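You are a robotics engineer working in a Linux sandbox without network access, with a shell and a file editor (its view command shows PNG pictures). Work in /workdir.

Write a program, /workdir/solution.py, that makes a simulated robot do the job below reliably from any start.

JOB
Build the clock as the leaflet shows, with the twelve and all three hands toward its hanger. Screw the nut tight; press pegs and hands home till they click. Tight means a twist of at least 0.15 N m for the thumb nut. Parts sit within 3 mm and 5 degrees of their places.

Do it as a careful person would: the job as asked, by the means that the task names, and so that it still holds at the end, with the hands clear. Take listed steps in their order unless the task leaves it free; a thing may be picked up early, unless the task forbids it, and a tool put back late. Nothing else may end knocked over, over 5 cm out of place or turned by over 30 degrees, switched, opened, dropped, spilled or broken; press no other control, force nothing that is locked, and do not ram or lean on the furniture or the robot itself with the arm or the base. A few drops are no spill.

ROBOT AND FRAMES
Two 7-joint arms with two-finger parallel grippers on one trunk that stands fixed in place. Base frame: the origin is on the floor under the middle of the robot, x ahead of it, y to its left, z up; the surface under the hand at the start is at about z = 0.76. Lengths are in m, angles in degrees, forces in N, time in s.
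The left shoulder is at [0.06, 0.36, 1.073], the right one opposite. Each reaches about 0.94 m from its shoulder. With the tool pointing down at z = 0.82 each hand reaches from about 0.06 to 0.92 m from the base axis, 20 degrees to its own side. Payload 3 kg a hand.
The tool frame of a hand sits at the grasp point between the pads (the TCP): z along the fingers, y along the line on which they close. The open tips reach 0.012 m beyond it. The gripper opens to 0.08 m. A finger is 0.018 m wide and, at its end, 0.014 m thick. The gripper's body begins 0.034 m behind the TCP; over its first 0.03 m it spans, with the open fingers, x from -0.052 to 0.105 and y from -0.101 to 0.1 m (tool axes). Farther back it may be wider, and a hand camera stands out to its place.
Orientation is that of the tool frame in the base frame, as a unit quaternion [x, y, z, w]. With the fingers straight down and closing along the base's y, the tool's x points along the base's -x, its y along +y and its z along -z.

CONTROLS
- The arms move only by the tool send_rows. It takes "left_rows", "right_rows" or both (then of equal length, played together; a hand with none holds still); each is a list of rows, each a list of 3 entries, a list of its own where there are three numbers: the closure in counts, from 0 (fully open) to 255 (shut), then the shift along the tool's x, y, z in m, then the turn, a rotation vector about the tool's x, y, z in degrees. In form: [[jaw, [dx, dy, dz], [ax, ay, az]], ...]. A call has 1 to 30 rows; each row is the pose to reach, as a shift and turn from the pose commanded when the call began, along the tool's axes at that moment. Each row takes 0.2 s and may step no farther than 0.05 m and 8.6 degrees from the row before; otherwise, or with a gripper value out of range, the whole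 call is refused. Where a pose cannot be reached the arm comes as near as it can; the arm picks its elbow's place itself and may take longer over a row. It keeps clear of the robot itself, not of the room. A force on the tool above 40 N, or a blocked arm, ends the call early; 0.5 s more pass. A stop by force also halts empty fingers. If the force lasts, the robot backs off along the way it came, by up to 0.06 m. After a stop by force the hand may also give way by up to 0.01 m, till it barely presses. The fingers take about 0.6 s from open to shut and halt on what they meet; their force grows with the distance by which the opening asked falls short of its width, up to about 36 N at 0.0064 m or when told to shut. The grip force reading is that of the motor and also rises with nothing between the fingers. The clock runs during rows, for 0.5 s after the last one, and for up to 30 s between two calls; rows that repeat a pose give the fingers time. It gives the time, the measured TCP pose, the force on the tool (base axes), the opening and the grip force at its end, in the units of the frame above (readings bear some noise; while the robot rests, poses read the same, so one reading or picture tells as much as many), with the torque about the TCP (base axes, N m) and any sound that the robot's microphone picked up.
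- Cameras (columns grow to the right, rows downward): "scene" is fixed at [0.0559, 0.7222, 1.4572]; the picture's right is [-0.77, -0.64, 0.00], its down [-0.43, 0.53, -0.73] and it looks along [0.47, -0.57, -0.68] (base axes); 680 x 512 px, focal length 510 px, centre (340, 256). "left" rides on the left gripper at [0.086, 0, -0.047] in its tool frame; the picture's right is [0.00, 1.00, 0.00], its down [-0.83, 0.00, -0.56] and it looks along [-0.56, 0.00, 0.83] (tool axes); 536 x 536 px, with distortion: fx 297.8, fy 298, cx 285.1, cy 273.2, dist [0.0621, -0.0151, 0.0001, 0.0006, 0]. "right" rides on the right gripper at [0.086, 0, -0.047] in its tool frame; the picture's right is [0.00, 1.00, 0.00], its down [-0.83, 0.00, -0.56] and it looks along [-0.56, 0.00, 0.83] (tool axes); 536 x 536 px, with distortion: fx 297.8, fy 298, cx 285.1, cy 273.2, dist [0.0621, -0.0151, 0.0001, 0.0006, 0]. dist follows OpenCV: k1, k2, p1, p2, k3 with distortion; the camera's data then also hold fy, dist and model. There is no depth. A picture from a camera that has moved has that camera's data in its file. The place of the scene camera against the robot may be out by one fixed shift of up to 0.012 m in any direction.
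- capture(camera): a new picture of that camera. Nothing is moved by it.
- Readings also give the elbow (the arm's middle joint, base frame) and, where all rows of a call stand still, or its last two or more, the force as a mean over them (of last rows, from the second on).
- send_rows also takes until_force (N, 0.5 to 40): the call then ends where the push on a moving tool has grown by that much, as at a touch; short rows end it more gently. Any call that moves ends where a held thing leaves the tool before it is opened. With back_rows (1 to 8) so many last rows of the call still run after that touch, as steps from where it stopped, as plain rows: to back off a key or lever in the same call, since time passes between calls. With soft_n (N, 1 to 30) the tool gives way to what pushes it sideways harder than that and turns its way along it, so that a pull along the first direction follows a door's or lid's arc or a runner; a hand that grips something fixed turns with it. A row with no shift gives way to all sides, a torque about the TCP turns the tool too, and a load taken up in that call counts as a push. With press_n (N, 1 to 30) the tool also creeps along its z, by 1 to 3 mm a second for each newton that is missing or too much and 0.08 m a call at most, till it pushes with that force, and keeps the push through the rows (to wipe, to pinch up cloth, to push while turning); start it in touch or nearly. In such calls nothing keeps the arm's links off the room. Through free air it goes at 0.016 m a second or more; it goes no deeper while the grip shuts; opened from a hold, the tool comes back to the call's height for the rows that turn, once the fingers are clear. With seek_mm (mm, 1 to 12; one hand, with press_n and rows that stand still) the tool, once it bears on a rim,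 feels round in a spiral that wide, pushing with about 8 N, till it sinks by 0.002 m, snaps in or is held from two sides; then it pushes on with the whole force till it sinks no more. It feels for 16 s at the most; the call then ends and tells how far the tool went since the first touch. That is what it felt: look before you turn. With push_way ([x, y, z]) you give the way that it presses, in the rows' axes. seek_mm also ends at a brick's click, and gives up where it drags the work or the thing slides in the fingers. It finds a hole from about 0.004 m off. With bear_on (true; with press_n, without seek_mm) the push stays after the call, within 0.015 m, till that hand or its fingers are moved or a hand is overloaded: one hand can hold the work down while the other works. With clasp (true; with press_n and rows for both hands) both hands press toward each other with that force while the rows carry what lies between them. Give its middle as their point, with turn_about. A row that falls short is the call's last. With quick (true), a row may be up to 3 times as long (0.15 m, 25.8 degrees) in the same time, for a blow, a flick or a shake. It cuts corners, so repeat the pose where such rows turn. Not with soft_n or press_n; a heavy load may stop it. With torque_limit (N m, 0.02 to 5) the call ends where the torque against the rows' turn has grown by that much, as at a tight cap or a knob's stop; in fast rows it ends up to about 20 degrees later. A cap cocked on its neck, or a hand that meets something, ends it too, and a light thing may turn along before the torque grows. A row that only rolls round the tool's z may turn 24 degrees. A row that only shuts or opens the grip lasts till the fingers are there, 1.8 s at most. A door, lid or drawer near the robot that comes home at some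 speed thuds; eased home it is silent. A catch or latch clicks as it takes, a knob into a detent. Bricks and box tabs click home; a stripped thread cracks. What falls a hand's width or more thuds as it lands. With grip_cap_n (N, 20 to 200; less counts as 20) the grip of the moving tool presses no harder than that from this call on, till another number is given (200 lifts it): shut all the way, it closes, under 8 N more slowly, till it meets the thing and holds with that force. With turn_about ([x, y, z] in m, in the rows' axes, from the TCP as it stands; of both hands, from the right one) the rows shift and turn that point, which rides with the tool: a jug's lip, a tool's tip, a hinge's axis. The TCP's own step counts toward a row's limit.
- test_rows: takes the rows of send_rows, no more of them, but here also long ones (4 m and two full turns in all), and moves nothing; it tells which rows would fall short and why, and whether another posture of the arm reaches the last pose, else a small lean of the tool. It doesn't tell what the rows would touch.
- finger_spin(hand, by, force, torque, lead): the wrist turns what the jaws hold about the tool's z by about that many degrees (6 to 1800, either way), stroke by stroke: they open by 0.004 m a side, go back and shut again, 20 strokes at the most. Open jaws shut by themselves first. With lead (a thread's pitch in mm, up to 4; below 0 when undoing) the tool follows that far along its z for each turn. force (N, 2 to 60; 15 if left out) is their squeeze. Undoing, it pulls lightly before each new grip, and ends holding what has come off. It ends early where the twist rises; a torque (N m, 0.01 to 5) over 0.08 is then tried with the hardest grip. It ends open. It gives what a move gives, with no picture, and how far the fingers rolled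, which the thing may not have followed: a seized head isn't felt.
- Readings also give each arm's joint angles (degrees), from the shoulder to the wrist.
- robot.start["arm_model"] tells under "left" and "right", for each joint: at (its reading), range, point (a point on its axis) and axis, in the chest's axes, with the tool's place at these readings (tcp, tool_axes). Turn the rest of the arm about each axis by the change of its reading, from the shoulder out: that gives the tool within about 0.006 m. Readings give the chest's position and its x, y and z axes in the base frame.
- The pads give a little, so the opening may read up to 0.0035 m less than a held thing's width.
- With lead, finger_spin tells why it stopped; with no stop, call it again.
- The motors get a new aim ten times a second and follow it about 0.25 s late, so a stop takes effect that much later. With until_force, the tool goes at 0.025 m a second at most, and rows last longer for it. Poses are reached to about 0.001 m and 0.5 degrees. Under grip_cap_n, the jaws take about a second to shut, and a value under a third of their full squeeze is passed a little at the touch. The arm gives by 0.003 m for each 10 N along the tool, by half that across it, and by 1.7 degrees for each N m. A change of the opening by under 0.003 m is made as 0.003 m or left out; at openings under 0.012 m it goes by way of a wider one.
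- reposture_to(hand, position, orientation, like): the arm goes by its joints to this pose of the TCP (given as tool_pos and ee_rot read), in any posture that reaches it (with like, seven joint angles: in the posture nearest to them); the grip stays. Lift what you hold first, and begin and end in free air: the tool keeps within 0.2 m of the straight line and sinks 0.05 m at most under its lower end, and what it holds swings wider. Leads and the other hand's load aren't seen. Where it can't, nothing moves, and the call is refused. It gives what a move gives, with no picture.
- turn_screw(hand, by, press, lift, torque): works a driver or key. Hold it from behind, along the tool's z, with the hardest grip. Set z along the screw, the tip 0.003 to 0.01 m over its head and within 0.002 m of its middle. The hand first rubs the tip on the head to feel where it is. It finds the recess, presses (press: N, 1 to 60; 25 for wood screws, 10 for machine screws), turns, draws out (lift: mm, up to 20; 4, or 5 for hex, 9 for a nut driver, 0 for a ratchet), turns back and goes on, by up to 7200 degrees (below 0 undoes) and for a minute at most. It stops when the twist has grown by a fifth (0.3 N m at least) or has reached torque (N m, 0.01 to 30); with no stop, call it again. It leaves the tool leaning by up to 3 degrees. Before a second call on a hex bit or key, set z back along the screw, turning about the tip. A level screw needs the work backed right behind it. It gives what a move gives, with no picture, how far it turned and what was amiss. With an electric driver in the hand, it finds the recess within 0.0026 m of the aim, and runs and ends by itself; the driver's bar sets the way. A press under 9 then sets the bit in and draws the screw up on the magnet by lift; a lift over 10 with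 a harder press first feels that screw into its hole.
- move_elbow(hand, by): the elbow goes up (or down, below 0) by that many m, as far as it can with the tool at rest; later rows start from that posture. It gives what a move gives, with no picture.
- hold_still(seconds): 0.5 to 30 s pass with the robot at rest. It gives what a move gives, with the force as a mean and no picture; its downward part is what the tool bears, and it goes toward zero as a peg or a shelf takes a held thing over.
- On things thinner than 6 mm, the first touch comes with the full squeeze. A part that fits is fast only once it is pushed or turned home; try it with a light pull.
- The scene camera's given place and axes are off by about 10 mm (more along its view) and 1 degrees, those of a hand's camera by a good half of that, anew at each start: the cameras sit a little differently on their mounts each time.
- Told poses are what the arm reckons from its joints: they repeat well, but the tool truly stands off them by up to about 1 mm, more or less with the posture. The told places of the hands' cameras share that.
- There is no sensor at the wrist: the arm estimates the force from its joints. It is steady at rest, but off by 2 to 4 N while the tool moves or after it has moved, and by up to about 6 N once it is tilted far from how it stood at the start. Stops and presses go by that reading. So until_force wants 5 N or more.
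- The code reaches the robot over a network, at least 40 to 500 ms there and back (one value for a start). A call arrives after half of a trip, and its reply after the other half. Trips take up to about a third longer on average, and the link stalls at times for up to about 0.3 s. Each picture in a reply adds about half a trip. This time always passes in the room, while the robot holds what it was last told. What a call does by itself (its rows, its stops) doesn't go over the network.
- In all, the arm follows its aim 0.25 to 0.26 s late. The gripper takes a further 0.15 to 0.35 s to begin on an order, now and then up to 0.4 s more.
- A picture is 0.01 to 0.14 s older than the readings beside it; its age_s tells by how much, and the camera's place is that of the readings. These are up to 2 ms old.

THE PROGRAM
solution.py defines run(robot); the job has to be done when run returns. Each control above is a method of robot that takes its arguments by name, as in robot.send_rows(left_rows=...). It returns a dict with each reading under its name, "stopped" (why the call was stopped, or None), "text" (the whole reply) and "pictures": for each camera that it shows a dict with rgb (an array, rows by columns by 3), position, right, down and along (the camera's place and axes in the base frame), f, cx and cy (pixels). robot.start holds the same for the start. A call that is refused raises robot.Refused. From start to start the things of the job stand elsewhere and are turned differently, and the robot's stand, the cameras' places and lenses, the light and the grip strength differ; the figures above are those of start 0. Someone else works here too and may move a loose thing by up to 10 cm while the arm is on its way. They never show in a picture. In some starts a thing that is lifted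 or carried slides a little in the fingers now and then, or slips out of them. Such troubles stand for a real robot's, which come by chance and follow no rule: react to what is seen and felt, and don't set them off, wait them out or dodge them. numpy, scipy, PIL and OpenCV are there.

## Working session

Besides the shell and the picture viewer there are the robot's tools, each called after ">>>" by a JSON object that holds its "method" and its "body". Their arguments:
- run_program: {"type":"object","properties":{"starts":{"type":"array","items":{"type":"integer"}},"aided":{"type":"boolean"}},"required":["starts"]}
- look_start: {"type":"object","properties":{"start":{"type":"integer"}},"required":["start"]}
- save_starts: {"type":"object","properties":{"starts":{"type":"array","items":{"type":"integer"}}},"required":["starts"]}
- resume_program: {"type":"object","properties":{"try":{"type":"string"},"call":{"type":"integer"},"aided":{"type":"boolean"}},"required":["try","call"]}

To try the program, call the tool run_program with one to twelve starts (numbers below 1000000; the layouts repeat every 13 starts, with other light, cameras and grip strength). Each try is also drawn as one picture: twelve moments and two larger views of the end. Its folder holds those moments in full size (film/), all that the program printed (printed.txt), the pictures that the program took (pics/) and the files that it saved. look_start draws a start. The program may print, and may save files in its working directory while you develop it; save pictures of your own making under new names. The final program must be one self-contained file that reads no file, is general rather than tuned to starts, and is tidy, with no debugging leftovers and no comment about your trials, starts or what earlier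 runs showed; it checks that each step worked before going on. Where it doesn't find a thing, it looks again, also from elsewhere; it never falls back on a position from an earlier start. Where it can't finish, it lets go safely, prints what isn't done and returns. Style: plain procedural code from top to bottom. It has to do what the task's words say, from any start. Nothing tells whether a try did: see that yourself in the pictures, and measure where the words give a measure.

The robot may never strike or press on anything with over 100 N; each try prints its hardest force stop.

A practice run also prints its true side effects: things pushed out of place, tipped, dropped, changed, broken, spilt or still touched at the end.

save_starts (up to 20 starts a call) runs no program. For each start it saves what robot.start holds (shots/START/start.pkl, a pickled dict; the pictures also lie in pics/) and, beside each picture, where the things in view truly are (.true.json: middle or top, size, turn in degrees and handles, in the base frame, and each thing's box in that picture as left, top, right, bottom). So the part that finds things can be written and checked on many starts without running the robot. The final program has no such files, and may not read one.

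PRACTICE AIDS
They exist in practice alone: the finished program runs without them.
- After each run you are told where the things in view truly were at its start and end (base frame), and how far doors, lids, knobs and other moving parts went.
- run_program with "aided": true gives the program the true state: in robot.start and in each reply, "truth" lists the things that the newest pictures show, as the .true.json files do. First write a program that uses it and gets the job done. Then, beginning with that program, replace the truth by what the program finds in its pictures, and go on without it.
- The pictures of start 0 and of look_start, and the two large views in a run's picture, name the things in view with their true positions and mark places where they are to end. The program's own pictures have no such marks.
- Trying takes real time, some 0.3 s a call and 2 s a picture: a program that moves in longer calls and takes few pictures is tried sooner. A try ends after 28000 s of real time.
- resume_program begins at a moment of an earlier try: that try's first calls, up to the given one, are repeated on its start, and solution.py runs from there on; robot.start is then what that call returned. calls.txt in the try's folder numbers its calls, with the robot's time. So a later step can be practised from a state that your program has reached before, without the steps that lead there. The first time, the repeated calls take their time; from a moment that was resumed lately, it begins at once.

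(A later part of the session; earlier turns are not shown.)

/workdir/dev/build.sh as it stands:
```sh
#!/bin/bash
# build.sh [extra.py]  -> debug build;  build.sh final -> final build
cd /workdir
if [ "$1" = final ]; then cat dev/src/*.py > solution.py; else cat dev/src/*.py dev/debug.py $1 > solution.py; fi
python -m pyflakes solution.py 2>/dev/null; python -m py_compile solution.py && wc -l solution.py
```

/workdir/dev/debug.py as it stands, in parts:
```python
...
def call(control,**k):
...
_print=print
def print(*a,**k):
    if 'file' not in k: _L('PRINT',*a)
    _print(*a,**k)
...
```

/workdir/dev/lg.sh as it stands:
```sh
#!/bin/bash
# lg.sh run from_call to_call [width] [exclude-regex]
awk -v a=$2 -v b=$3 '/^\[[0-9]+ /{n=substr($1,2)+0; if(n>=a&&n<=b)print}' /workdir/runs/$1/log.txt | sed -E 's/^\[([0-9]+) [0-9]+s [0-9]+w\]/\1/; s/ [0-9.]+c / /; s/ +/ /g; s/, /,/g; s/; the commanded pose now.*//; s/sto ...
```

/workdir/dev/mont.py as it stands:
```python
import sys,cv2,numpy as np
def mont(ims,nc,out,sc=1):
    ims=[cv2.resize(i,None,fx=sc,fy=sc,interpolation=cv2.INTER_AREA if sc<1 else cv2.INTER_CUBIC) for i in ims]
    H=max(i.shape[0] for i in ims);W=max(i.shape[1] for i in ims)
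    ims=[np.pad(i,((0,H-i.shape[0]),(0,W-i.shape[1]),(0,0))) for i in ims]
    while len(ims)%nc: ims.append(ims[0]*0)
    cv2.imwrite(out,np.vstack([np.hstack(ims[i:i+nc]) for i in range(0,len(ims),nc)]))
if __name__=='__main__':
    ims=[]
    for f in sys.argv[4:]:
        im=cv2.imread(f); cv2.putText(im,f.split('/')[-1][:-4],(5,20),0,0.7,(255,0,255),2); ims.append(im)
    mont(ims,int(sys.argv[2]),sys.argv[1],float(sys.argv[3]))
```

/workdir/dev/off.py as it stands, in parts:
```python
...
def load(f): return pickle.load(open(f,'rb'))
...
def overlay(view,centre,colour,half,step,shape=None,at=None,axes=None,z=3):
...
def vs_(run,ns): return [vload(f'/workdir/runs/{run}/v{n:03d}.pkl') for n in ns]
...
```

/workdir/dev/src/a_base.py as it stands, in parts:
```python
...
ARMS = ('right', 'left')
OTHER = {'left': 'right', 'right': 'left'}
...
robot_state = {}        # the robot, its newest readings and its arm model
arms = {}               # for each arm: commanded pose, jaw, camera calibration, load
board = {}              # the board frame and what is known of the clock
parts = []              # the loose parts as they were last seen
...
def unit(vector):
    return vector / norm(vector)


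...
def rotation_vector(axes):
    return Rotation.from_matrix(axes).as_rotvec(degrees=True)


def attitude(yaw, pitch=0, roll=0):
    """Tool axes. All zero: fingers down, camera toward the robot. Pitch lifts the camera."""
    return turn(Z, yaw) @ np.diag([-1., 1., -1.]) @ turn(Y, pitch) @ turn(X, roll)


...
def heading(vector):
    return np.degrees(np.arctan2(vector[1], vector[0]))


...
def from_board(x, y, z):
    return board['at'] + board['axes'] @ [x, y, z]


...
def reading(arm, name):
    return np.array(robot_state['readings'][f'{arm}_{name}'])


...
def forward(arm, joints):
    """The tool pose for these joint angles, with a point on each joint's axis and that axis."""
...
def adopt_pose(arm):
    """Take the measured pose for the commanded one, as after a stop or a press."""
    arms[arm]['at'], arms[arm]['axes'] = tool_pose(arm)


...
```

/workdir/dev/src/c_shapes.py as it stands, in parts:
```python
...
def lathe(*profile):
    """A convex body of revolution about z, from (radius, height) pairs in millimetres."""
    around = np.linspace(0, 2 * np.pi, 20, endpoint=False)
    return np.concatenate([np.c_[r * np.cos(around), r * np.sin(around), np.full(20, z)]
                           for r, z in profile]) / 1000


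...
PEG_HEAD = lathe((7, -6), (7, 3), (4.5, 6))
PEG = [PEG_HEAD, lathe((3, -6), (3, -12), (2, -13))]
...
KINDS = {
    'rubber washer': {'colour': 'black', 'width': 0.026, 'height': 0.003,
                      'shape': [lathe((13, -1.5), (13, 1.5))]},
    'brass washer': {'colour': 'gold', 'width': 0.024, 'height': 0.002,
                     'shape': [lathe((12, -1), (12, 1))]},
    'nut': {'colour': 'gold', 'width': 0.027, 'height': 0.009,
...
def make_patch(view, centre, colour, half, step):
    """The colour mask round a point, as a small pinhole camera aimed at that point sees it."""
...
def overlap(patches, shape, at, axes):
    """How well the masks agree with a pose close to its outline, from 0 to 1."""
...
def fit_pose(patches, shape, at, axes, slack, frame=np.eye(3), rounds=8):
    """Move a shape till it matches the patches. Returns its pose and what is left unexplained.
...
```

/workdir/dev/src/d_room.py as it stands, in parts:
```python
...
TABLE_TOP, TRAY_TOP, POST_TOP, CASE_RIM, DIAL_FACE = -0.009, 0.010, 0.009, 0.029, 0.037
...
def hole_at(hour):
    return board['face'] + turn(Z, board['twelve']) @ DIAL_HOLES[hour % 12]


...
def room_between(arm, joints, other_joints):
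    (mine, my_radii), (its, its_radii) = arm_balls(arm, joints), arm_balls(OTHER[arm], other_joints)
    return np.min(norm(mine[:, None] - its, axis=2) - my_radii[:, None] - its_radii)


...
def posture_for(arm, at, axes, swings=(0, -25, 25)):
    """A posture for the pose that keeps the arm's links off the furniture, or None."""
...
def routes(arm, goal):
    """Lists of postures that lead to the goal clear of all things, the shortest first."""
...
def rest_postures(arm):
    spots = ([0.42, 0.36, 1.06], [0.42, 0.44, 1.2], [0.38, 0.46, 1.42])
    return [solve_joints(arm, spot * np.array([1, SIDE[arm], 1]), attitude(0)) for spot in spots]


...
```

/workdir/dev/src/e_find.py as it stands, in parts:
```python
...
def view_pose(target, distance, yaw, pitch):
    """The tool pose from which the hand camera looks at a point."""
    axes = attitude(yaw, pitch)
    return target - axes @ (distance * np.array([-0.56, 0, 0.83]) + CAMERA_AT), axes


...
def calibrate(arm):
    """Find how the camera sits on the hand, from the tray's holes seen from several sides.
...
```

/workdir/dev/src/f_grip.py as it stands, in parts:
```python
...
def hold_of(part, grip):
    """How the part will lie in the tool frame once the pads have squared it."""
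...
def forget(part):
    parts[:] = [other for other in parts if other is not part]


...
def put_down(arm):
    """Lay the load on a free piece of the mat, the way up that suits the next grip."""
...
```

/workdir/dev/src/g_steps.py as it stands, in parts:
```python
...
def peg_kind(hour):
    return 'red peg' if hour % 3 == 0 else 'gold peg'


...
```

```bash
cd /workdir/dev; cat > t1.py <<'E'
from off import *
v=vs_('024_start12',[7])[0]
R=robot_state['readings']
R['right_joint angles']=rest_postures('right')[0]
print('left now',R['left_joint angles'],forward('left',R['left_joint angles'])[0])
d=load('/workdir/runs/024_start12/v007.pkl')
board['at']=np.array([.5292,-.2247,.769])
at,axes=view_pose(from_board(0,0,TRAY_TOP),0.22,0,25)
j=posture_for('left',at,axes); print(at,j)
for stops,path in routes('left',j):
    print(len(stops),[round(room_between('left',p,R['right_joint angles']),3) for p in path])
    P=np.array([forward('left',p)[0] for p in path]); print(P[::3]); break
print(forward('left',j)[2]); print(forward('right',R['right_joint angles'])[2],R['right_joint angles'])
E
python t1.py; dev=1; ./lg.sh 024_start2 520 600 200
```

```text
left now [  0.2 -33.   -0.3 152.3   0.1  60.9  -0.2] [0.4198 0.3598 1.06  ]
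[ 0.5528 -0.2247  0.9176] None
521 peg_stands v136 7 False
521 plan_grip v136 right hand over c0.4 [-40,0,0] b[-109.0,-19.6,14.8] w0.006 o0.014
523 look_again v137 gold peg b[-95.9,-30.0,6.5] up-0.00 hd140.6 err[0.3,-1.3,-0.5] true yaw142 tilt90 q0.93 n1
523 plan_grip v137 right hand over c0.1 [-39,0,0] b[-108.3,-19.9,13.7] w0.006 o0.014
526 look_again v138 gold peg b[-96.1,-29.9,7.9] up-0.00 hd140.5 err[0.1,-1.2,0.9] true yaw142 tilt90 q0.93 n2
526 plan_grip v138 right hand over c0.0 [-40,0,0] b[-108.5,-19.8,15.1] w0.006 o0.014
530 pick_up v138 right hand over gap 0.0048
531 PRINT Setback: the right arm cannot go there: it found no way there; nothing moved.
537 put_down v138 right None
543 step_aside v140 left True
546 step_aside v141 right True
550 survey v143 
554 peg_stands v145 7 False
554 plan_grip v145 right hand over c0.4 [-41,0,0] b[-121.5,-15.0,14.5] w0.006 o0.014
556 look_again v146 gold peg b[-108.9,-25.6,6.4] up0.00 hd140.2 err[0.4,-0.9,-0.6] true yaw140 tilt90 q0.93 n1
556 plan_grip v146 right hand over c0.1 [-40,0,0] b[-121.2,-15.4,13.6] w0.006 o0.014
559 look_again v147 gold peg b[-108.9,-25.9,6.9] up0.00 hd138.2 err[0.5,-1.0,-0.1] true yaw140 tilt90 q0.92 n2
559 plan_grip v147 right hand over c0.0 [-42,0,0] b[-120.9,-15.3,14.1] w0.006 o0.014
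563 pick_up v147 right hand over gap 0.0048
564 PRINT Setback: the right arm cannot go there: it found no way there; nothing moved.
570 put_down v147 right None
576 step_aside v149 left True
579 step_aside v150 right True
583 survey v152 
587 peg_stands v154 7 False
587 plan_grip v154 right hand over c0.4 [-41,0,0] b[-137.6,0.8,14.6] w0.006 o0.014
589 look_again v155 gold peg b[-124.8,-10.1,6.6] up0.00 hd137.0 err[0.6,-1.1,-0.5] true yaw138 tilt90 q0.93 n1
589 plan_grip v155 right hand over c0.1 [-43,0,0] b[-136.6,0.8,13.8] w0.006 o0.014
592 look_again v156 gold peg b[-125.1,-10.0,7.8] up-0.00 hd137.8 err[0.4,-1.1,0.8] true yaw138 tilt90 q0.93 n2
592 plan_grip v156 right hand over c0.0 [-42,0,0] b[-137.0,0.6,15.0] w0.006 o0.014
596 pick_up v156 right hand over gap 0.0048
597 PRINT Setback: the right arm cannot go there: it found no way there; nothing moved.Traceback (most recent call last):
  File "/workdir/dev/t1.py", line 10, in <module>
    for stops,path in routes('left',j):
                      ~~~~~~^^^^^^^^^^
  File "/workdir/dev/src/d_room.py", line 227, in routes
    above_start, above_goal = raised(start, rise), raised(goal, rise)
                                                   ~~~~~~^^^^^^^^^^^^
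  File "/workdir/dev/src/d_room.py", line 221, in raised
    at, axes, _, _ = forward(arm, joints)
                     ~~~~~~~^^^^^^^^^^^^^
  File "/workdir/dev/src/a_base.py", line 116, in forward
    for point, axis, rest, angle in zip(model['point'], model['axis'], model['at'], joints):
                                    ~~~^^^^^^^^^^^^^^^^^^^^^^^^^^^^^^^^^^^^^^^^^^^^^^^^^^^^
TypeError: 'NoneType' object is not iterable
```

```bash
cd /workdir/dev; cat > t1.py <<'E'
from off import *
R=robot_state['readings']
def rep(arm,j):
    print('start',R[arm+'_joint angles'].round(0),'goal',j.round(0),'other',R[OTHER[arm]+'_joint angles'].round(0),forward(OTHER[arm],R[OTHER[arm]+'_joint angles'])[0])
    for stops,path in routes(arm,j):
        print(len(stops),[round(room_between(arm,p,R[OTHER[arm]+'_joint angles']),3) for p in path][::2])
        P=np.array([forward(arm,p)[0] for p in path]); a,b=P[0],P[-1]
        print(P[0],P[-1],'dev',norm(np.cross(P-a,unit(b-a)),axis=1).max(),'sink',min(a[2],b[2])-P[:,2].min()); break
    print('elbow',forward(arm,j)[2][3],'wrist',forward(arm,j)[2][5])
v=vs_('024_start12',[7])[0]
R['right_joint angles']=rest_postures('right')[0]
board['at']=np.array([.5292,-.2247,.769])
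for extra in (0,20,-20):
  for lean in (25,12.5,0):
    at,axes=view_pose(from_board(0,0,TRAY_TOP),0.22,-extra,lean)
    j=posture_for('left',at,axes)
    if j is not None: break
  if j is not None: break
print(extra,lean); rep('left',j)
v=vs_('024_start2',[138])[0]
for lean in (0,):
  yaw=heading(board['axes'][:,0])+90
  j=posture_for('right',from_board(0,-.035,.1),attitude(yaw,-45),(-20,0,-40)); rep('right',j)
print(robot_state['model']['left']['range'])
print(robot_state['model']['left']['point'])
E
python t1.py; ./lg.sh 024_start2 0 520 200 | grep -E "hand over|hand_over" | tail -22 | cut -c1-120
```

```text
0 12.5
start [  0. -33.  -0. 152.   0.  61.  -0.] goal [49. 52.  0. 60. 10. 76. 46.] other [  0. -33.   0. 152.   0.  61.   0.] [ 0.4199 -0.36    1.06  ]
1 [np.float64(0.5), np.float64(0.466), np.float64(0.428), np.float64(0.385), np.float64(0.339), np.float64(0.289), np.float64(0.237), np.float64(0.186), np.float64(0.139), np.float64(0.105), np.float64(0.045)]
[0.4198 0.3598 1.06  ] [ 0.5222 -0.2247  0.9194] dev 0.14157851754221829 sink 0.0
elbow [0.2555 0.1324 1.2025] wrist [ 0.5076 -0.161   1.1346]
start [ 18.  18.   1. 139.  -2.  23.  61.] goal [  23.   28.  -20.  117.   70.   59. -135.] other [ 29.  26.   0. 106.  -0.  48.  29.] [0.6201 0.0471 0.9175]
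1 [np.float64(0.082), np.float64(0.085), np.float64(0.088), np.float64(0.092), np.float64(0.095), np.float64(0.098), np.float64(0.1), np.float64(0.103), np.float64(0.107), np.float64(0.11), np.float64(0.114), np.float64(0.119), np.float64(0.124), np.float64(0.129), np.float64(0.134), np.float64(0.14), np.float64(0.146), np.float64(0.152), np.float64(0.157), np.float64(0.159), np.float64(0.157)]
[ 0.5226 -0.1959  0.8174] [ 0.6297 -0.2111  0.869 ] dev 0.03281295472915288 sink 0.002373648519543803
elbow [ 0.2699 -0.3     1.3159] wrist [ 0.5673 -0.3128  1.0597]
[[-164.0, 164.0], [-99.0, 99.0], [-164.0, 164.0], [6.0, 174.0], [-164.0, 164.0], [-33.0, 179.0], [-209.0, 119.0]]
[[0.06, 0.36, 0.0], [0.06, 0.36, 0.0], [0.1208, 0.3416, 0.3095], [0.1961, 0.3122, 0.293], [0.5477, 0.1748, 0.1845], [0.5477, 0.1748, 0.1845], [0.6296, 0.1424, 0.0776]]
215 pick_up v57 right hand over gap 0.0048
226 hand_over v59 right left
249 plan_grip v63 right hand over c0.4 [36,0,0] b[72.1,-154.5,14.2] w0.006 o0.014
251 plan_grip v64 right hand over c0.5 [36,0,0] b[69.2,-149.8,14.2] w0.006 o0.014
254 plan_grip v65 right hand over c0.4 [36,0,0] b[69.2,-150.1,15.1] w0.006 o0.014
258 pick_up v65 right hand over gap 0.0048
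269 hand_over v67 right left
278 plan_grip v69 left hand over c1.8 [-67,-12,0] b[-162.1,141.3,15.3] w0.006 o0.014
281 plan_grip v70 left hand over c1.7 [-65,-12,0] b[-162.1,139.3,15.3] w0.006 o0.014
284 plan_grip v71 left hand over c1.4 [-66,-12,0] b[-162.2,139.5,16.1] w0.006 o0.014
288 pick_up v71 left hand over gap 0.0051
301 hand_over v73 left right
427 plan_grip v109 right hand over c1.4 [18,0,0] b[-101.9,159.3,50.3] w0.006 o0.014
430 plan_grip v110 right hand over c0.1 [23,0,0] b[-101.4,159.1,50.5] w0.006 o0.014
433 plan_grip v111 right hand over c0.0 [24,0,0] b[-101.3,159.3,52.0] w0.006 o0.014
437 pick_up v111 right hand over gap 0.0048
448 hand_over v113 right left
456 plan_grip v115 right hand over c3.3 [159,0,0] b[156.0,-158.5,5.1] w0.006 o0.014
458 plan_grip v116 right hand over c2.8 [156,0,0] b[156.4,-158.6,4.9] w0.006 o0.014
461 plan_grip v117 right hand over c2.7 [156,0,0] b[156.6,-158.5,5.4] w0.006 o0.014
465 pick_up v117 right hand over gap 0.0048
475 hand_over v119 right left
```

```bash
cd /workdir/dev; cat x2.py | head -30; cat > x3.py <<'E'

def restore(robot,run,n):
    start=robot.start
    d=_pk.load(open(f'/workdir/runs/{run}/v{n:03d}.pkl','rb'))
    st=_pk.load(open('/workdir/shots/0/start.pkl','rb'))
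    robot_state.update(robot=robot, readings=dict(start), model=start.get('arm_model',st['arm_model']), clicks=0,
                       chest_at=np.array(start['chest position']), chest_axes=np.transpose(start['chest axes']))
    arms.update(d['arms']); board.clear(); board.update(d['board']); parts[:]=d['parts']
    for h in ARMS: adopt_pose(h); arms[h]['aim']=arms[h]['axes']
def tryto(arm,j,like=True,tag=''):
    at,axes,_,_=forward(arm,j)
    k={'like':j.tolist()} if like else {}
    try:
        r=call('reposture_to',hand=arm,position=at.tolist(),orientation=Rotation.from_matrix(axes).as_quat().tolist(),**k)
        adopt_pose(arm); _print(tag,'ok',at.round(3),reading(arm,'joint angles')); return True
    except robot_state['robot'].Refused as e:
        _print(tag,'REFUSED',at.round(3),j.round(0),str(e)[:150]); return False
def follow(arm,stops):
    for j in stops:
        s=reading(arm,'joint angles'); _print('from',s,reading(arm,'tool_pos'),'other',reading(OTHER[arm],'tool_pos'))
        if tryto(arm,j,tag='goal'): continue
        for k in (.2,.4,.6,.8,.9,1):
            jj=s+(j-s)*k
            if not tryto(arm,jj,tag=f'{k} room {room_between(arm,jj,reading(OTHER[arm],"joint angles")):.3f}'):
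                at,axes,_,_=forward(arm,jj); st=arms[arm]
                r=robot_state['robot'].test_rows(**{arm+'_rows':[[st['jaw'],(st['axes'].T@(at-st['at'])).tolist(),rotation_vector(st['axes'].T@axes).tolist()]]})
                _print('   test:',r['text'][:400])
        raise SystemError
E
cat > x3a.py <<'E'
def _run(robot):
    restore(robot,'024_start5',21)
    p=min(parts,key=room_to_roll); arms['left']['jaw']=255
    arms['left']['load']=hold_of(p,{'at':arms['left']['at']+0.04*arms['left']['axes'][:,2],'axes':arms['left']['axes'],'width':.014}); forget(p)
    put_down('left')
E
cat x3.py x3a.py > /tmp/x.py; ./build.sh /tmp/x.py; sed -n 52,60p ../runs/024_start5/calls.txt
```

```text
def _run(robot):
    start_up(robot); attempt(take_stock,None)
    for arm,near in (('right',(-0.15,-0.12)),('right',(0.08,-0.1)),('right',(-0.14,0.12)),('left',(-0.14,0.0)),('left',(0.07,0.38)),('left',(-0.15,0.36))):
        try:
            spot=free_spots(from_board(*near,0),0.03)[0]; set_opening(arm,0.014)
            if not look_from(arm,[(spot+0.05*Z,attitude(y)) for y in (0,40,-40)]): continue
            move(arm,spot+0.017*Z); move(arm,spot+0.005*Z,step=0.001,until_force=5)
            rz=reading(arm,'tool_pos')[2]; f=reading(arm,'force')[2]; look(arm)
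            _L('TOUCH',arm,near,'reading',round(rz-0.012,4),'cam',round(arms[arm]['at'][2]+arms[arm]['offset'][2]-0.012,4),'belief',round(arms[arm]['at'][2]-0.012,4),'F',f)
            move(arm,spot+0.06*Z)
        except Setback as e: _L(e)
2056 solution.py
52 97.3 s send_rows
53 99.0 s send_rows
54 100.4 s send_rows
55 101.6 s send_rows
56 103.2 s send_rows
57 107.0 s reposture_to
58 107.3 s capture
59 109.5 s reposture_to
60 109.8 s capture
```

>>> {"method": "resume_program", "body": {"try": "024_start5", "call": 55, "aided": true}}

```text
start 5: the program ran to its end; ended at 114 s after 7 calls; force stops 0; side effects: clock peg1 is still touched; picture: runs/025_start5/film.png
truly, at the start (base frame, m): rubber washer middle [0.645, -0.27, 0.779], turned -90.0 degrees; clock dial middle [0.625, 0.335, 0.778], turned 50.0 degrees; brass washer middle [0.585, -0.27, 0.779], turned -90.0 degrees; thumb nut middle [0.588, -0.415, 0.764], turned -21.0 degrees; gold hour peg middle [0.411, 0.114, 0.767], turned 128.0 degrees; gold hour peg middle [0.759, -0.171, 0.767], turned -8.0 degrees; red hour peg middle [0.534, -0.158, 0.776], turned -2.0 degrees; gold hour peg middle [0.431, -0.19, 0.776], turned 14.0 degrees; gold hour peg middle [0.537, -0.267, 0.776], turned -110.0 degrees; red hour peg middle [0.722, -0.269, 0.776], turned 7.0 degrees; gold hour peg middle [0.538, -0.129, 0.776], turned 58.0 degrees; gold hour peg middle [0.586, -0.103, 0.781], turned -90.0 degrees; red hour peg middle [0.728, 0.062, 0.776], turned 55.0 degrees; gold hour peg middle [0.61, -0.229, 0.776], turned 17.0 degrees; gold hour peg middle [0.425, -0.075, 0.776], turned -42.0 degrees; red hour peg middle [0.795, -0.303, 0.767], turned -58.0 degrees
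truly, at the end (base frame, m): rubber washer middle [0.645, -0.27, 0.779], turned -90.0 degrees; clock dial middle [0.625, 0.335, 0.778], turned 50.0 degrees; brass washer middle [0.585, -0.27, 0.779], turned -90.0 degrees; thumb nut middle [0.588, -0.415, 0.764], turned -21.0 degrees; gold hour peg middle [0.476, 0.194, 0.872], turned 120.0 degrees; gold hour peg middle [0.759, -0.171, 0.767], turned -8.0 degrees; red hour peg middle [0.533, -0.162, 0.776], turned -102.0 degrees; gold hour peg middle [0.431, -0.194, 0.776], turned -85.0 degrees; gold hour peg middle [0.533, -0.266, 0.776], turned 163.0 degrees; red hour peg middle [0.722, -0.265, 0.776], turned 86.0 degrees; gold hour peg middle [0.535, -0.126, 0.776], turned 143.0 degrees; gold hour peg middle [0.586, -0.103, 0.781], turned -90.0 degrees; red hour peg middle [0.725, 0.065, 0.776], turned 138.0 degrees; gold hour peg middle [0.609, -0.226, 0.776], turned 97.0 degrees; gold hour peg middle [0.422, -0.078, 0.776], turned -139.0 degrees; red hour peg middle [0.795, -0.303, 0.767], turned -58.0 degrees
from [ 36.9  11.6  -3.  150.4 -91.1  16.9  73.1] [0.3884 0.1138 0.8131] other [ 0.4208 -0.3598  1.0599]
goal REFUSED [0.478 0.201 0.882] [  20.    2.    0.  150.   58.   25. -172.] it found no way there; nothing moved
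0.2 room 0.297 ok [0.419 0.128 0.829] [ 31.6   9.7  -0.4 150.2 -61.3  19.2  24.3]
0.4 room 0.313 ok [0.443 0.149 0.844] [ 27.7   8.    0.5 150.  -33.   20.7 -23.5]
0.6 room 0.358 ok [0.458 0.171 0.856] [ 23.2   6.1   2.1 150.   -2.7  22.1 -73.1]
0.8 room 0.411 ok [0.468 0.189 0.868] [  14.2    4.3    8.1  150.    26.8   23.8 -121.8]
0.9 room 0.418 ok [0.473 0.196 0.875] [  11.3    3.4    9.8  150.    42.1   24.2 -146.9]
1 room 0.425 ok [0.478 0.201 0.882] [   9.2    2.6   10.4  149.8   56.9   25.6 -171.3]
Traceback (most recent call last):
  File "solution.py", line 2022, in run
    try: _run(robot)
         ~~~~^^^^^^^
  File "solution.py", line 2056, in _run
    put_down('left')
    ~~~~~~~~^^^^^^^^
  File "solution.py", line 1994, in g
    t=_tm.process_time(); r=f(*a,**k)
                            ~^^^^^^^^
  File "solution.py", line 1452, in put_down
    travel(arm, joints, axes)
    ~~~~~~^^^^^^^^^^^^^^^^^^^
  File "solution.py", line 771, in travel
    follow(arm, stops)
    ~~~~~~^^^^^^^^^^^^
  File "solution.py", line 2051, in follow
    raise SystemError
SystemError
```

```bash
cd /workdir/dev; cat > x3a.py <<'E'
def _run(robot):
    restore(robot,'024_start12',7)
    board['at']=np.array([.5292,-.2247,.769])
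    calibrate('left')
E
cat x3.py x3a.py > /tmp/x.py; ./build.sh /tmp/x.py
```

```text
2055 solution.py
```

>>> {"method": "resume_program", "body": {"try": "024_start12", "call": 19}}

```text
start 12: the program ran to its end; ended at 31 s after 10 calls; force stops 0; side effects: none; picture: runs/026_start12/film.png
truly, at the start (base frame, m): rubber washer middle [0.545, -0.37, 0.779], turned -90.0 degrees; clock dial middle [0.552, 0.344, 0.778], turned -79.0 degrees; brass washer middle [0.485, -0.37, 0.779], turned -90.0 degrees; thumb nut middle [0.594, -0.343, 0.773], turned 160.0 degrees; gold hour peg middle [0.486, -0.159, 0.781], turned -90.0 degrees; gold hour peg middle [0.606, -0.191, 0.776], turned -8.0 degrees; red hour peg middle [0.346, 0.032, 0.776], turned 125.0 degrees; gold hour peg middle [0.486, -0.247, 0.781], turned -90.0 degrees; gold hour peg middle [0.514, -0.463, 0.767], turned -178.0 degrees; red hour peg middle [0.379, -0.36, 0.776], turned 111.0 degrees; gold hour peg middle [0.328, -0.283, 0.776], turned 93.0 degrees; gold hour peg middle [0.486, -0.203, 0.781], turned -90.0 degrees; red hour peg middle [0.703, -0.193, 0.767], turned 112.0 degrees; gold hour peg middle [0.622, -0.413, 0.776], turned 80.0 degrees; gold hour peg middle [0.53, -0.159, 0.781], turned -90.0 degrees; red hour peg middle [0.635, -0.105, 0.776], turned 12.0 degrees
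truly, at the end (base frame, m): rubber washer middle [0.545, -0.37, 0.779], turned -90.0 degrees; clock dial middle [0.552, 0.344, 0.778], turned -79.0 degrees; brass washer middle [0.485, -0.37, 0.779], turned -90.0 degrees; thumb nut middle [0.594, -0.343, 0.773], turned 160.0 degrees; gold hour peg middle [0.486, -0.159, 0.781], turned -90.0 degrees; gold hour peg middle [0.606, -0.191, 0.776], turned -8.0 degrees; red hour peg middle [0.346, 0.032, 0.776], turned 125.0 degrees; gold hour peg middle [0.486, -0.247, 0.781], turned -90.0 degrees; gold hour peg middle [0.514, -0.463, 0.767], turned -178.0 degrees; red hour peg middle [0.379, -0.36, 0.776], turned 111.0 degrees; gold hour peg middle [0.328, -0.283, 0.776], turned 93.0 degrees; gold hour peg middle [0.486, -0.203, 0.781], turned -90.0 degrees; red hour peg middle [0.703, -0.193, 0.767], turned 112.0 degrees; gold hour peg middle [0.622, -0.413, 0.776], turned 80.0 degrees; gold hour peg middle [0.53, -0.159, 0.781], turned -90.0 degrees; red hour peg middle [0.635, -0.105, 0.776], turned 12.0 degrees
from [ 24.3   9.5  -1.7 140.6 -39.2  35.5 -58.8] [ 0.509  -0.2066  0.8702] other [0.42 0.36 1.06]
goal ok [ 0.42 -0.36  1.06] [  0.1 -33.3  -0.2 152.5  -0.1  60.6   0.1]
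from [  0.2 -33.   -0.3 152.2   0.1  60.9  -0.2] [0.4201 0.3599 1.0598] other [ 0.4196 -0.3603  1.0604]
goal REFUSED [ 0.522 -0.225  0.919] [49. 52.  0. 60. 10. 76. 46.] it found no way there; nothing moved
0.2 room 0.429 ok [0.505 0.278 1.084] [  9.4 -16.1   0.3 133.9   2.2  63.8   8.8]
0.4 room 0.339 ok [0.569 0.167 1.08 ] [ 13.7   1.1   6.  115.1   3.8  67.4  18.5]
0.6 room 0.238 ok [0.599 0.035 1.048] [27.4 18.   2.5 96.9  5.1 70.3 28.4]
0.8 room 0.140 ok [ 0.584 -0.102  0.993] [39.1 34.9  0.4 78.6  7.5 73.2 36.9]
0.9 room 0.106 ok [ 0.559 -0.166  0.958] [43.1 43.6  2.  69.1  7.3 74.9 42.4]
1 room 0.046 REFUSED [ 0.522 -0.225  0.919] [49. 52.  0. 60. 10. 76. 46.] it found no way there; nothing moved
   test: every row is in reach
Traceback (most recent call last):
  File "solution.py", line 2022, in run
    try: _run(robot)
         ~~~~^^^^^^^
  File "solution.py", line 2055, in _run
    calibrate('left')
    ~~~~~~~~~^^^^^^^^
  File "solution.py", line 1994, in g
    t=_tm.process_time(); r=f(*a,**k)
                            ~^^^^^^^^
  File "solution.py", line 889, in calibrate
    view = look_from(arm, [view_pose(from_board(0, 0, TRAY_TOP), distance, -SIDE[arm] * (yaw + extra), lean)
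  File "solution.py", line 801, in look_from
    travel(arm, joints, axes)
    ~~~~~~^^^^^^^^^^^^^^^^^^^
  File "solution.py", line 771, in travel
    follow(arm, stops)
    ~~~~~~^^^^^^^^^^^^
  File "solution.py", line 2051, in follow
    raise SystemError
SystemError
```

```bash
cd /workdir; for r in runs/02[1-4]_*; do echo "== $r $(tail -1 $r/calls.txt) picks $(grep -c pick_up $r/log.txt)"; grep -E "Setback|While" $r/log.txt | sed -E 's/^\[([0-9]+) [0-9]+s [0-9]+w\] PRINT/\1/; s/Setback: //' | cut -c1-70 | head -12 | paste -sd'|' ; done
```

```text
== runs/021_start0 131 294.4 s capture picks 1
54 what looked like the gold peg is a nut.|72 what looked like the gold peg is a nut.|90 what looked like the gold peg is a nut.
== runs/021_start3 88 171.8 s capture picks 2

== runs/021_start7 66 103.9 s capture picks 1

== runs/021_start8 79 147.4 s capture picks 2

== runs/022_start1 88 138.6 s send_rows picks 0

== runs/022_start10 90 133.6 s send_rows picks 0

== runs/022_start11 92 147.2 s send_rows picks 0

== runs/022_start4 85 140.7 s send_rows picks 0

== runs/023_start2 306 639.4 s reposture_to picks 2
83 the rubber washer is not on the shaft.|139 no rubber washer is in sight.|194 no rubber washer is in sight.|249 no rubber washer is in sight.|304 no rubber washer is in sight.
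== runs/023_start5 277 618.2 s reposture_to picks 2
82 the rubber washer is not on the shaft.|138 no rubber washer is in sight.|193 no rubber washer is in sight.|248 no rubber washer is in sight.|275 the rubber washer cannot be gripped where it lies.
== runs/023_start6 301 580.6 s reposture_to picks 1
78 the rubber washer is not on the shaft.|134 no rubber washer is in sight.|189 no rubber washer is in sight.|244 no rubber washer is in sight.|299 no rubber washer is in sight.
== runs/023_start9 312 612.9 s reposture_to picks 2
89 the rubber washer is not on the shaft.|145 no rubber washer is in sight.|200 no rubber washer is in sight.|255 no rubber washer is in sight.|310 no rubber washer is in sight.
== runs/024_start12 98 100.8 s reposture_to picks 0
21 the left arm cannot go there: it found no way there; nothing moved.|41 the left arm cannot go there: it found no way there; nothing moved.|61 the left arm cannot go there: it found no way there; nothing moved.|81 the left arm cannot go there: it found no way there; nothing moved.|101 the left arm cannot go there: it found no way there; nothing moved
== runs/024_start2 644 1217.8 s reposture_to picks 20
327 the gold peg does not stand in the hole of the 2.|376 the peg of the 4 does not click.|407 the peg of the 4 does not click.|483 the gold peg does not stand in the hole of the 5.|505 the gold peg is not where it was.|531 the right arm cannot go there: it found no way there; nothing move|564 the right arm cannot go there: it found no way there; nothing move|597 the right arm cannot go there: it found no way there; nothing move|644 the gold peg slipped out of the fingers.
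== runs/024_start5 251 442.5 s reposture_to picks 6
56 the left arm cannot go there: it found no way there; nothing moved.|58 While clearing the left hand: the left arm cannot go there: it foun|165 the nut slipped out of the fingers.|188 the right hand cannot reach the shaft.|209 the right hand cannot reach the shaft.|230 the right hand cannot reach the shaft.|251 the right hand cannot reach the shaft.
== runs/024_start6 229 342.0 s reposture_to picks 3
141 the nut slipped out of the fingers.|164 the right hand cannot reach the shaft.|185 the right hand cannot reach the shaft.|206 the right hand cannot reach the shaft.|227 the right hand cannot reach the shaft.
```

```bash
cd /workdir; dev/lg.sh 024_start5 140 200 210 "prior"; echo; dev/lg.sh 024_start6 100 175 210 "prior" | tail -22
```

```text
141 pick_up v42 right fit gap 0.0222
142 step_aside v42 left True
144 see_load v43 right hold[-0.3,0.0,8.2] ax[-0.03 0. -1. ] brass washer b[-63.7,224.6,108.9] up1.00 hd-56.3 err[-0.3,-1.0,1.9] true yaw60 tilt1
146 locate_shaft v44 True [0.57 0.0992 0.769 ]
155 seen_on_shaft v46 brass washer b[-61.8,223.9,50.0] up1.00 hd-64.2 err[-0.5,-0.7,2.0] true yaw59 tilt0
155 attempt v46 ==== fit_washer brass washer True
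155 plan_grip v46 right fit c0.3 [30,0,0] b[-40.8,-292.3,4.9] w0.027 o0.035
157 look_again v47 nut b[-40.0,-290.1,-0.1] up0.99 hd33.0 err[-1.3,0.1,4.8] true yaw69 tilt0 q0.98 n1
157 plan_grip v47 right fit c0.1 [30,-7,0] b[-40.9,-290.7,8.8] w0.027 o0.035
160 look_again v48 nut b[-39.2,-290.2,-3.4] up1.00 hd5.2 err[-0.4,-0.0,1.5] true yaw69 tilt0 q0.94 n2
160 plan_grip v48 right fit c0.1 [30,0,0] b[-39.2,-290.2,5.6] w0.027 o0.035
164 pick_up v48 right fit gap 0.0258
165 reposture_to right {} [0.6433,-0.1504,0.8451] F [5.6,21.5,1.1] gap 0.0 ['stopped (right hand): the held thing left the tool; the commanded pose is now the measured one']
165 PRINT Setback: the nut slipped out of the fingers.
175 step_aside v51 right True
179 survey v53 
183 seen_on_shaft v55 nut b[-61.2,224.5,45.7] up1.00 hd-8.2 err[-61.8,387.9,41.7] true yaw98 tilt0
187 seen_on_shaft v57 nut b[-61.2,224.4,45.1] up1.00 hd95.6 err[-61.8,387.8,41.1] true yaw98 tilt0
188 PRINT Setback: the right hand cannot reach the shaft.
196 step_aside v60 right True
200 survey v62 

110 step_aside v31 left True
112 see_load v32 right hold[-0.2,0.0,8.4] ax[-0.02 0. -1. ] brass washer b[-59.3,225.6,109.1] up1.00 hd-69.7 err[-0.1,0.7,1.1] true yaw59 tilt1
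114 locate_shaft v33 True [0.5691 0.1003 0.769 ]
117 right {uf6} [0.5696,0.1016,0.8373] F [1.1,-0.5,1.2] gap 0.0213 ["TOUCH r11
119 right {uf6} [0.57,0.1007,0.8367] F [0.4,1.0,-0.1] gap 0.0213 ["TOUCH r4
121 right {uf6} [0.5689,0.1026,0.8377] F [2.5,0.7,0.6] gap 0.0213 ["TOUCH r4
123 right {uf6} [0.5708,0.1025,0.838] F [0.4,1.5,1.0] gap 0.0213 ["TOUCH r4
132 seen_on_shaft v35 brass washer b[-58.0,225.9,51.0] up1.00 hd-70.6 err[0.3,0.1,2.9] true yaw53 tilt0
132 attempt v35 ==== fit_washer brass washer True
132 plan_grip v35 right fit c0.5 [105,0,0] b[42.1,-234.6,4.4] w0.027 o0.035
134 look_again v36 nut b[41.5,-235.6,-2.6] up1.00 hd-111.2 err[0.2,-0.3,2.4] true yaw-156 tilt0 q0.96 n1
134 plan_grip v36 right fit c0.3 [105,0,0] b[41.5,-235.6,6.4] w0.027 o0.035
137 look_again v37 nut b[40.7,-235.3,-5.4] up1.00 hd-80.1 err[-0.6,0.1,-0.4] true yaw-156 tilt0 q0.72 n2
137 plan_grip v37 right fit c0.8 [105,0,0] b[40.7,-235.3,5.1] w0.027 o0.035
141 right {} [0.6734,-0.3601,0.8139] F [1.4,0.1,0.2] gap 0.0 ['stopped in row 3 (right hand): the held thing left the tool; the commanded pose is now the measured one']
141 PRINT Setback: the nut slipped out of the fingers.
151 step_aside v40 right True
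155 survey v42 
159 seen_on_shaft v44 nut b[-57.2,225.8,47.7] up1.00 hd-119.7 err[-105.0,460.0,52.7] true yaw-149 tilt0
163 seen_on_shaft v46 nut b[-57.1,225.7,45.0] up1.00 hd-54.7 err[-104.8,459.8,49.9] true yaw-149 tilt0
164 PRINT Setback: the right hand cannot reach the shaft.
172 step_aside v49 right True
```

```bash
cd /workdir; dev/lg.sh 024_start2 175 520 190 "prior|look_again|plan_grip|survey|step_aside|pick_up" | sed -E 's/ up[-0-9.]+ hd[-0-9.]+//; s/true yaw[-0-9]+//; s/\{.press_n.: 22,.seek_mm.: 3\}/SEEK/' | head -90
```

```text
177 peg_stands v49 12 True
177 attempt v49 ==== set_peg 12 True
189 see_load v52 right hold[-16.0,-0.0,7.2] ax[-1. -0. 0.] red peg b[-0.2,-18.7,106.3] err[-0.2,-2.1,0.8]  tilt44
196 hand_over v53 right left
198 see_load v54 left hold[0.1,0.1,9.0] ax[ 0. 0. -1.] red peg b[-61.2,151.0,83.9] err[-1.6,-2.6,-0.6]  tilt2
198 track_dial v54 [0.5706 0.0474 0.8067] -1.05
200 left {uf6} [0.5698,-0.0239,0.8275] F [2.1,0.0,-1.3] gap 0.0128 ["TOUCH r5
201 left SEEK [0.5684,-0.024,0.8181] F [1.5,-0.5,-2.5] gap 0.0128 ['the left tool went since the first touch: [-0.0015,0.0,-0.0092]','heard: snap','stopped in row 3 (
204 peg_stands v55 3 True
204 attempt v55 ==== set_peg 3 True
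219 see_load v58 right hold[-15.7,-0.0,11.8] ax[-0.98 -0. 0.21] red peg b[-0.3,-16.3,104.9] err[-0.3,-1.9,-0.4]  tilt51
226 hand_over v59 right left
229 see_load v60 left hold[-0.3,0.1,7.7] ax[ 0.02 0. -1. ] red peg b[-133.1,223.6,84.8] err[-0.2,-0.7,0.3]  tilt0
229 track_dial v60 [0.5702 0.0476 0.8066] -1.05
231 left {uf6} [0.4988,0.0495,0.8265] F [0.3,0.0,0.7] gap 0.0128 ["TOUCH r5
232 left SEEK [0.499,0.0491,0.8182] F [1.7,1.8,1.9] gap 0.0128 ['the left tool went since the first touch: [-0.0001,-0.0002,-0.0072]','heard: snap','stopped in row 3 
235 peg_stands v61 6 True
235 attempt v61 ==== set_peg 6 True
249 put_down v63 right None
262 see_load v66 right hold[-16.0,-0.0,7.2] ax[-1. -0. 0.] red peg b[-0.5,-18.6,105.9] err[-0.6,-2.0,1.4]  tilt48
269 hand_over v67 right left
272 see_load v68 left hold[0.3,0.2,10.1] ax[ 0. 0. -1.] red peg b[-60.0,294.2,82.5] err[1.3,-3.4,-1.0]  tilt3
272 track_dial v68 [0.5705 0.0473 0.8071] -1.06
275 left SEEK [0.5728,0.1186,0.8181] F [-0.8,-0.3,1.0] gap 0.0128 ['the left tool went since the first touch: [0.0008,-0.0013,-0.0081]','heard: snap','stopped in row 
278 peg_stands v69 9 True
278 attempt v69 ==== set_peg 9 True
294 see_load v72 left hold[-15.3,0.0,14.0] ax[-0.98 -0. 0.21] gold peg b[0.3,-55.9,103.4] err[0.1,-1.1,0.1]  tilt56
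301 hand_over v73 left right
304 see_load v74 right hold[-0.0,-0.2,9.8] ax[ 0.02 0. -1. ] gold peg b[1.4,186.4,83.5] err[0.2,0.6,0.0]  tilt5
304 track_dial v74 [0.5706 0.0486 0.8068] -1.14
306 right {uf6} [0.6329,0.0108,0.828] F [-0.4,-2.2,1.2] gap 0.0125 ["TOUCH r5
307 right SEEK [0.6319,0.0121,0.8206] F [1.1,-0.9,0.4] gap 0.0127 ['the right tool went since the first touch: [-0.0009,0.0014,-0.0068]','heard: snap','stopped in row
310 peg_stands v75 1 True
310 attempt v75 ==== set_peg 1 True
321 see_load v78 right hold[-0.4,-0.1,7.7] ax[ 0.01 -0. -1. ] gold peg b[-25.4,162.0,85.1] err[0.4,0.2,0.5]  tilt0
321 track_dial v78 [0.5708 0.0486 0.8066] -1.25
323 right {uf6} [0.6057,-0.0151,0.8262] F [0.9,-0.6,2.5] gap 0.0129 ["TOUCH r5
324 right SEEK [0.6059,-0.0143,0.8174] F [-0.7,0.1,2.8] gap 0.0129 ['the right tool went since the first touch: [0.0002,0.0007,-0.0078]','heard: snap','stopped in row
327 peg_stands v79 2 False
327 PRINT Setback: the gold peg does not stand in the hole of the 2.
345 peg_stands v86 2 True
345 attempt v86 ==== set_peg 2 True
356 see_load v89 right hold[-0.1,-0.2,9.6] ax[ 0.01 0. -1. ] gold peg b[-96.9,162.6,83.3] err[0.8,0.1,0.8]  tilt5
356 track_dial v89 [0.5714 0.0484 0.8068] -1.06
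358 right {uf6} [0.5337,-0.0134,0.8302] F [0.5,-1.1,0.6] gap 0.0125 ["TOUCH r5
359 right SEEK [0.5405,-0.0116,0.8185] F [-0.6,-0.9,1.9] gap 0.0128 ['the right tool went since the first touch: [0.0057,0.0014,-0.0111]','stopped in row 3 (right han
362 peg_stands v90 4 True
367 right {uf7} [0.535,-0.0133,0.8337] F [1.2,-2.2,1.8] gap 0.0 ["TOUCH r12
368 right {'press_n': 28} [0.5408,-0.0115,0.8323] F [6.8,-1.5,26.6] gap 0.0 []
369 press_from_above v91 right False
374 right {uf7} [0.5341,-0.0132,0.8335] F [0.5,-1.7,-0.6] gap 0.0 ["TOUCH r12
375 right {'press_n': 28} [0.5421,-0.0098,0.8316] F [10.8,2.0,26.4] gap 0.0 []
376 press_from_above v92 right False
376 PRINT Setback: the peg of the 4 does not click.
393 peg_stands v99 4 True
398 right {uf7} [0.535,-0.013,0.8337] F [-0.2,-0.8,1.1] gap 0.0 ["TOUCH r12
399 right {'press_n': 28} [0.5414,-0.0104,0.8321] F [7.9,0.3,26.5] gap 0.0 []
400 press_from_above v100 right False
405 right {uf7} [0.5346,-0.0127,0.8339] F [0.0,-1.5,1.4] gap 0.0 ["TOUCH r12
406 right {'press_n': 28} [0.5428,-0.0095,0.8308] F [11.7,2.3,26.0] gap 0.0 []
407 press_from_above v101 right False
407 PRINT Setback: the peg of the 4 does not click.
424 peg_stands v108 4 False
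441 see_load v112 right hold[-16.1,0.0,7.1] ax[-1. -0. 0.01] gold peg b[-0.6,-19.8,106.4] err[-0.7,-2.2,-0.1]  tilt44
448 hand_over v113 right left
450 see_load v114 left hold[-0.3,0.2,7.9] ax[ 0.02 -0. -1. ] gold peg b[-96.9,161.1,85.5] err[-2.3,-1.4,-0.0]  tilt2
450 track_dial v114 [0.5696 0.0478 0.8068] -1.29
452 left {uf6} [0.5327,-0.0128,0.8263] F [1.2,-0.1,-1.9] gap 0.0128 ["TOUCH r5
453 left SEEK [0.5314,-0.0136,0.8183] F [1.6,-0.6,1.0] gap 0.0128 ['the left tool went since the first touch: [-0.0012,-0.0008,-0.008]','heard: snap','stopped in row 
456 peg_stands v115 4 True
456 attempt v115 ==== set_peg 4 True
468 see_load v118 right hold[-16.1,-0.0,6.4] ax[-1. -0. 0.] gold peg b[-0.5,-19.8,106.7] err[0.5,-2.2,0.2]  tilt43
475 hand_over v119 right left
477 see_load v120 left hold[-0.3,0.3,7.4] ax[ 0.01 0. -1. ] gold peg b[-124.9,187.5,85.9] err[-1.1,-0.9,0.3]  tilt2
477 track_dial v120 [0.5697 0.0474 0.8067] -1.06
479 left {uf6} [0.5068,0.0136,0.8255] F [0.8,-0.3,-0.3] gap 0.0128 ["TOUCH r5
480 left SEEK [0.5063,0.0135,0.8182] F [1.9,0.1,1.2] gap 0.0128 ['the left tool went since the first touch: [-0.0002,0.0,-0.0064]','heard: snap','stopped in row 3 (le
483 peg_stands v121 5 False
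483 PRINT Setback: the gold peg does not stand in the hole of the 5.
503 peg_stands v128 5 True
503 attempt v128 ==== set_peg 5 True
505 PRINT Setback: the gold peg is not where it was.
```

```bash
cd /workdir/dev; cat > t1.py <<'E'
from off import *
CAP=lathe((7,3),(4.5,6))
ims=[]
for n,h in ((49,12),(75,1),(79,2),(86,2),(90,4),(99,4),(115,4),(121,5),(128,5),(136,7)):
    v=vs_('024_start2',[n])[0]
    head=hole_at(h)+0.006*Z; col=KINDS[peg_kind(h)]['colour']
    p=[make_patch(v,head,col,0.018,0.0005)]
    out=[]
    for shape in ([PEG_HEAD],[CAP]):
        at,axes,left=fit_pose(p,shape,head,np.eye(3),[0.003,0.003,0.001,0,0,0]); out.append(f"{((at-head)*1000).round(1)} q{overlap(p,shape,at,axes):.2f}")
    print(n,h,out)
    ims.append(cv2.resize(overlay(v,head,col,0.02,0.0005,[PEG_HEAD],head,np.eye(3),z=4),(300,300)))
cv2.imwrite('/tmp/o.png',np.vstack([np.hstack(ims[:5]),np.hstack(ims[5:])]))
E
python t1.py
```

```text
49 12 ['[ 0.8 -0.  -0.6] q0.83', '[-1.3 -1.1  0.6] q0.77']
75 1 ['[-0.6  2.  -1.7] q0.67', '[ 1.  -1.1  0.1] q0.86']
79 2 ['[ 1.   1.9 -1.3] q0.53', '[ 0.6 -0.8 -0.6] q0.72']
86 2 ['[ 0.9 -1.1 -0.1] q0.72', '[-0.4  0.1  0.1] q0.90']
90 4 ['[7.1 1.9 0.1] q0.79', '[3.1 0.9 0.9] q0.67']
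99 4 ['[ 4.2 -0.5 -0.1] q0.75', '[4.1 1.  0.5] q0.77']
115 4 ['[-1.4 -1.4 -1.1] q0.67', '[ 1.3 -0.5 -0.1] q0.89']
121 5 ['[-2.1  0.2 -1.5] q0.64', '[ 1.1 -0.6 -0. ] q0.92']
128 5 ['[-1.  -1.   0.1] q0.89', '[-0.   0.5 -0. ] q0.92']
136 7 ['[-6.1  0.4  0. ] q0.00', '[-5.3  0.3  0. ] q0.00']
```

View /tmp/o.png

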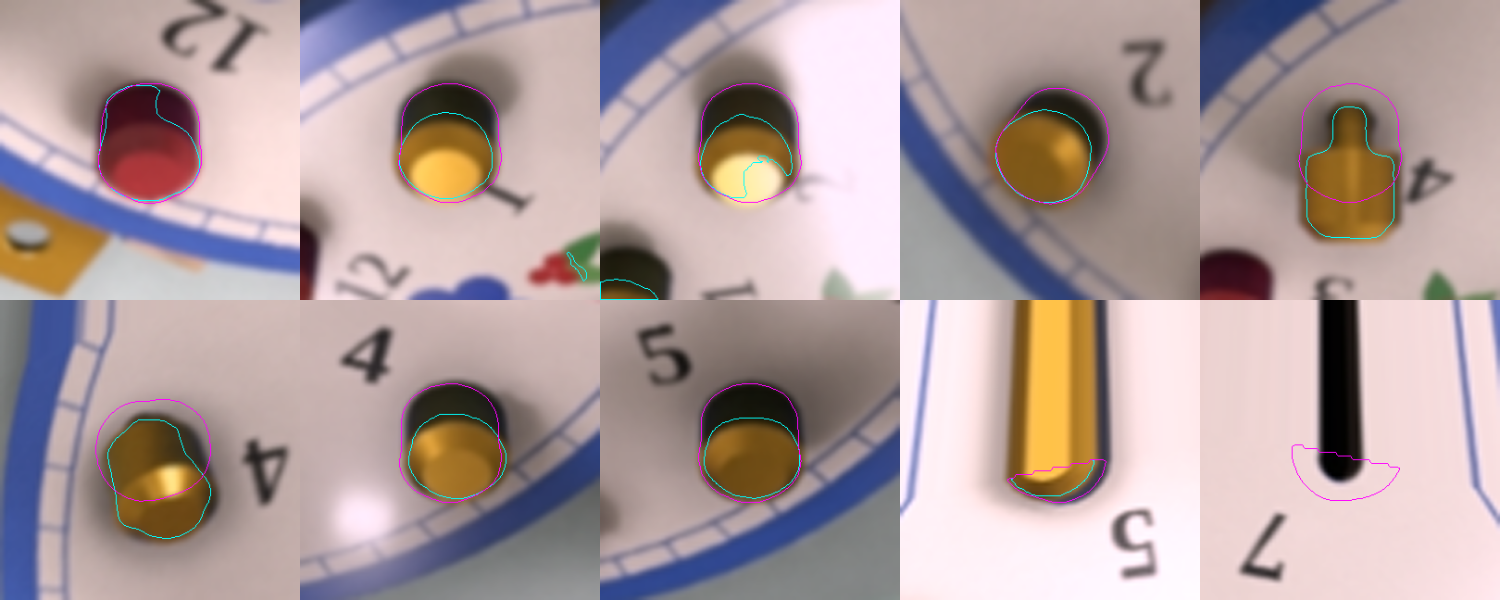

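```bash
cd /workdir/dev; cat > t1.py <<'E'
from off import *
ims=[]
for n in (54,68,74,78,89,114,120,72,112,118):
    v=vs_('024_start2',[n])[0]
    l=arms[v['arm']]['load']; at,axes=v['at']+v['axes']@l['at'],v['axes']@l['axes']; col=KINDS[l['kind']]['colour']
    ims.append(cv2.resize(overlay(v,at,col,0.022,0.0005,PEG,at,axes,z=4),(300,300)))
cv2.imwrite('/tmp/o.png',np.vstack([np.hstack(ims[:5]),np.hstack(ims[5:])]))
E
python t1.py
```

```text
(no output)
```

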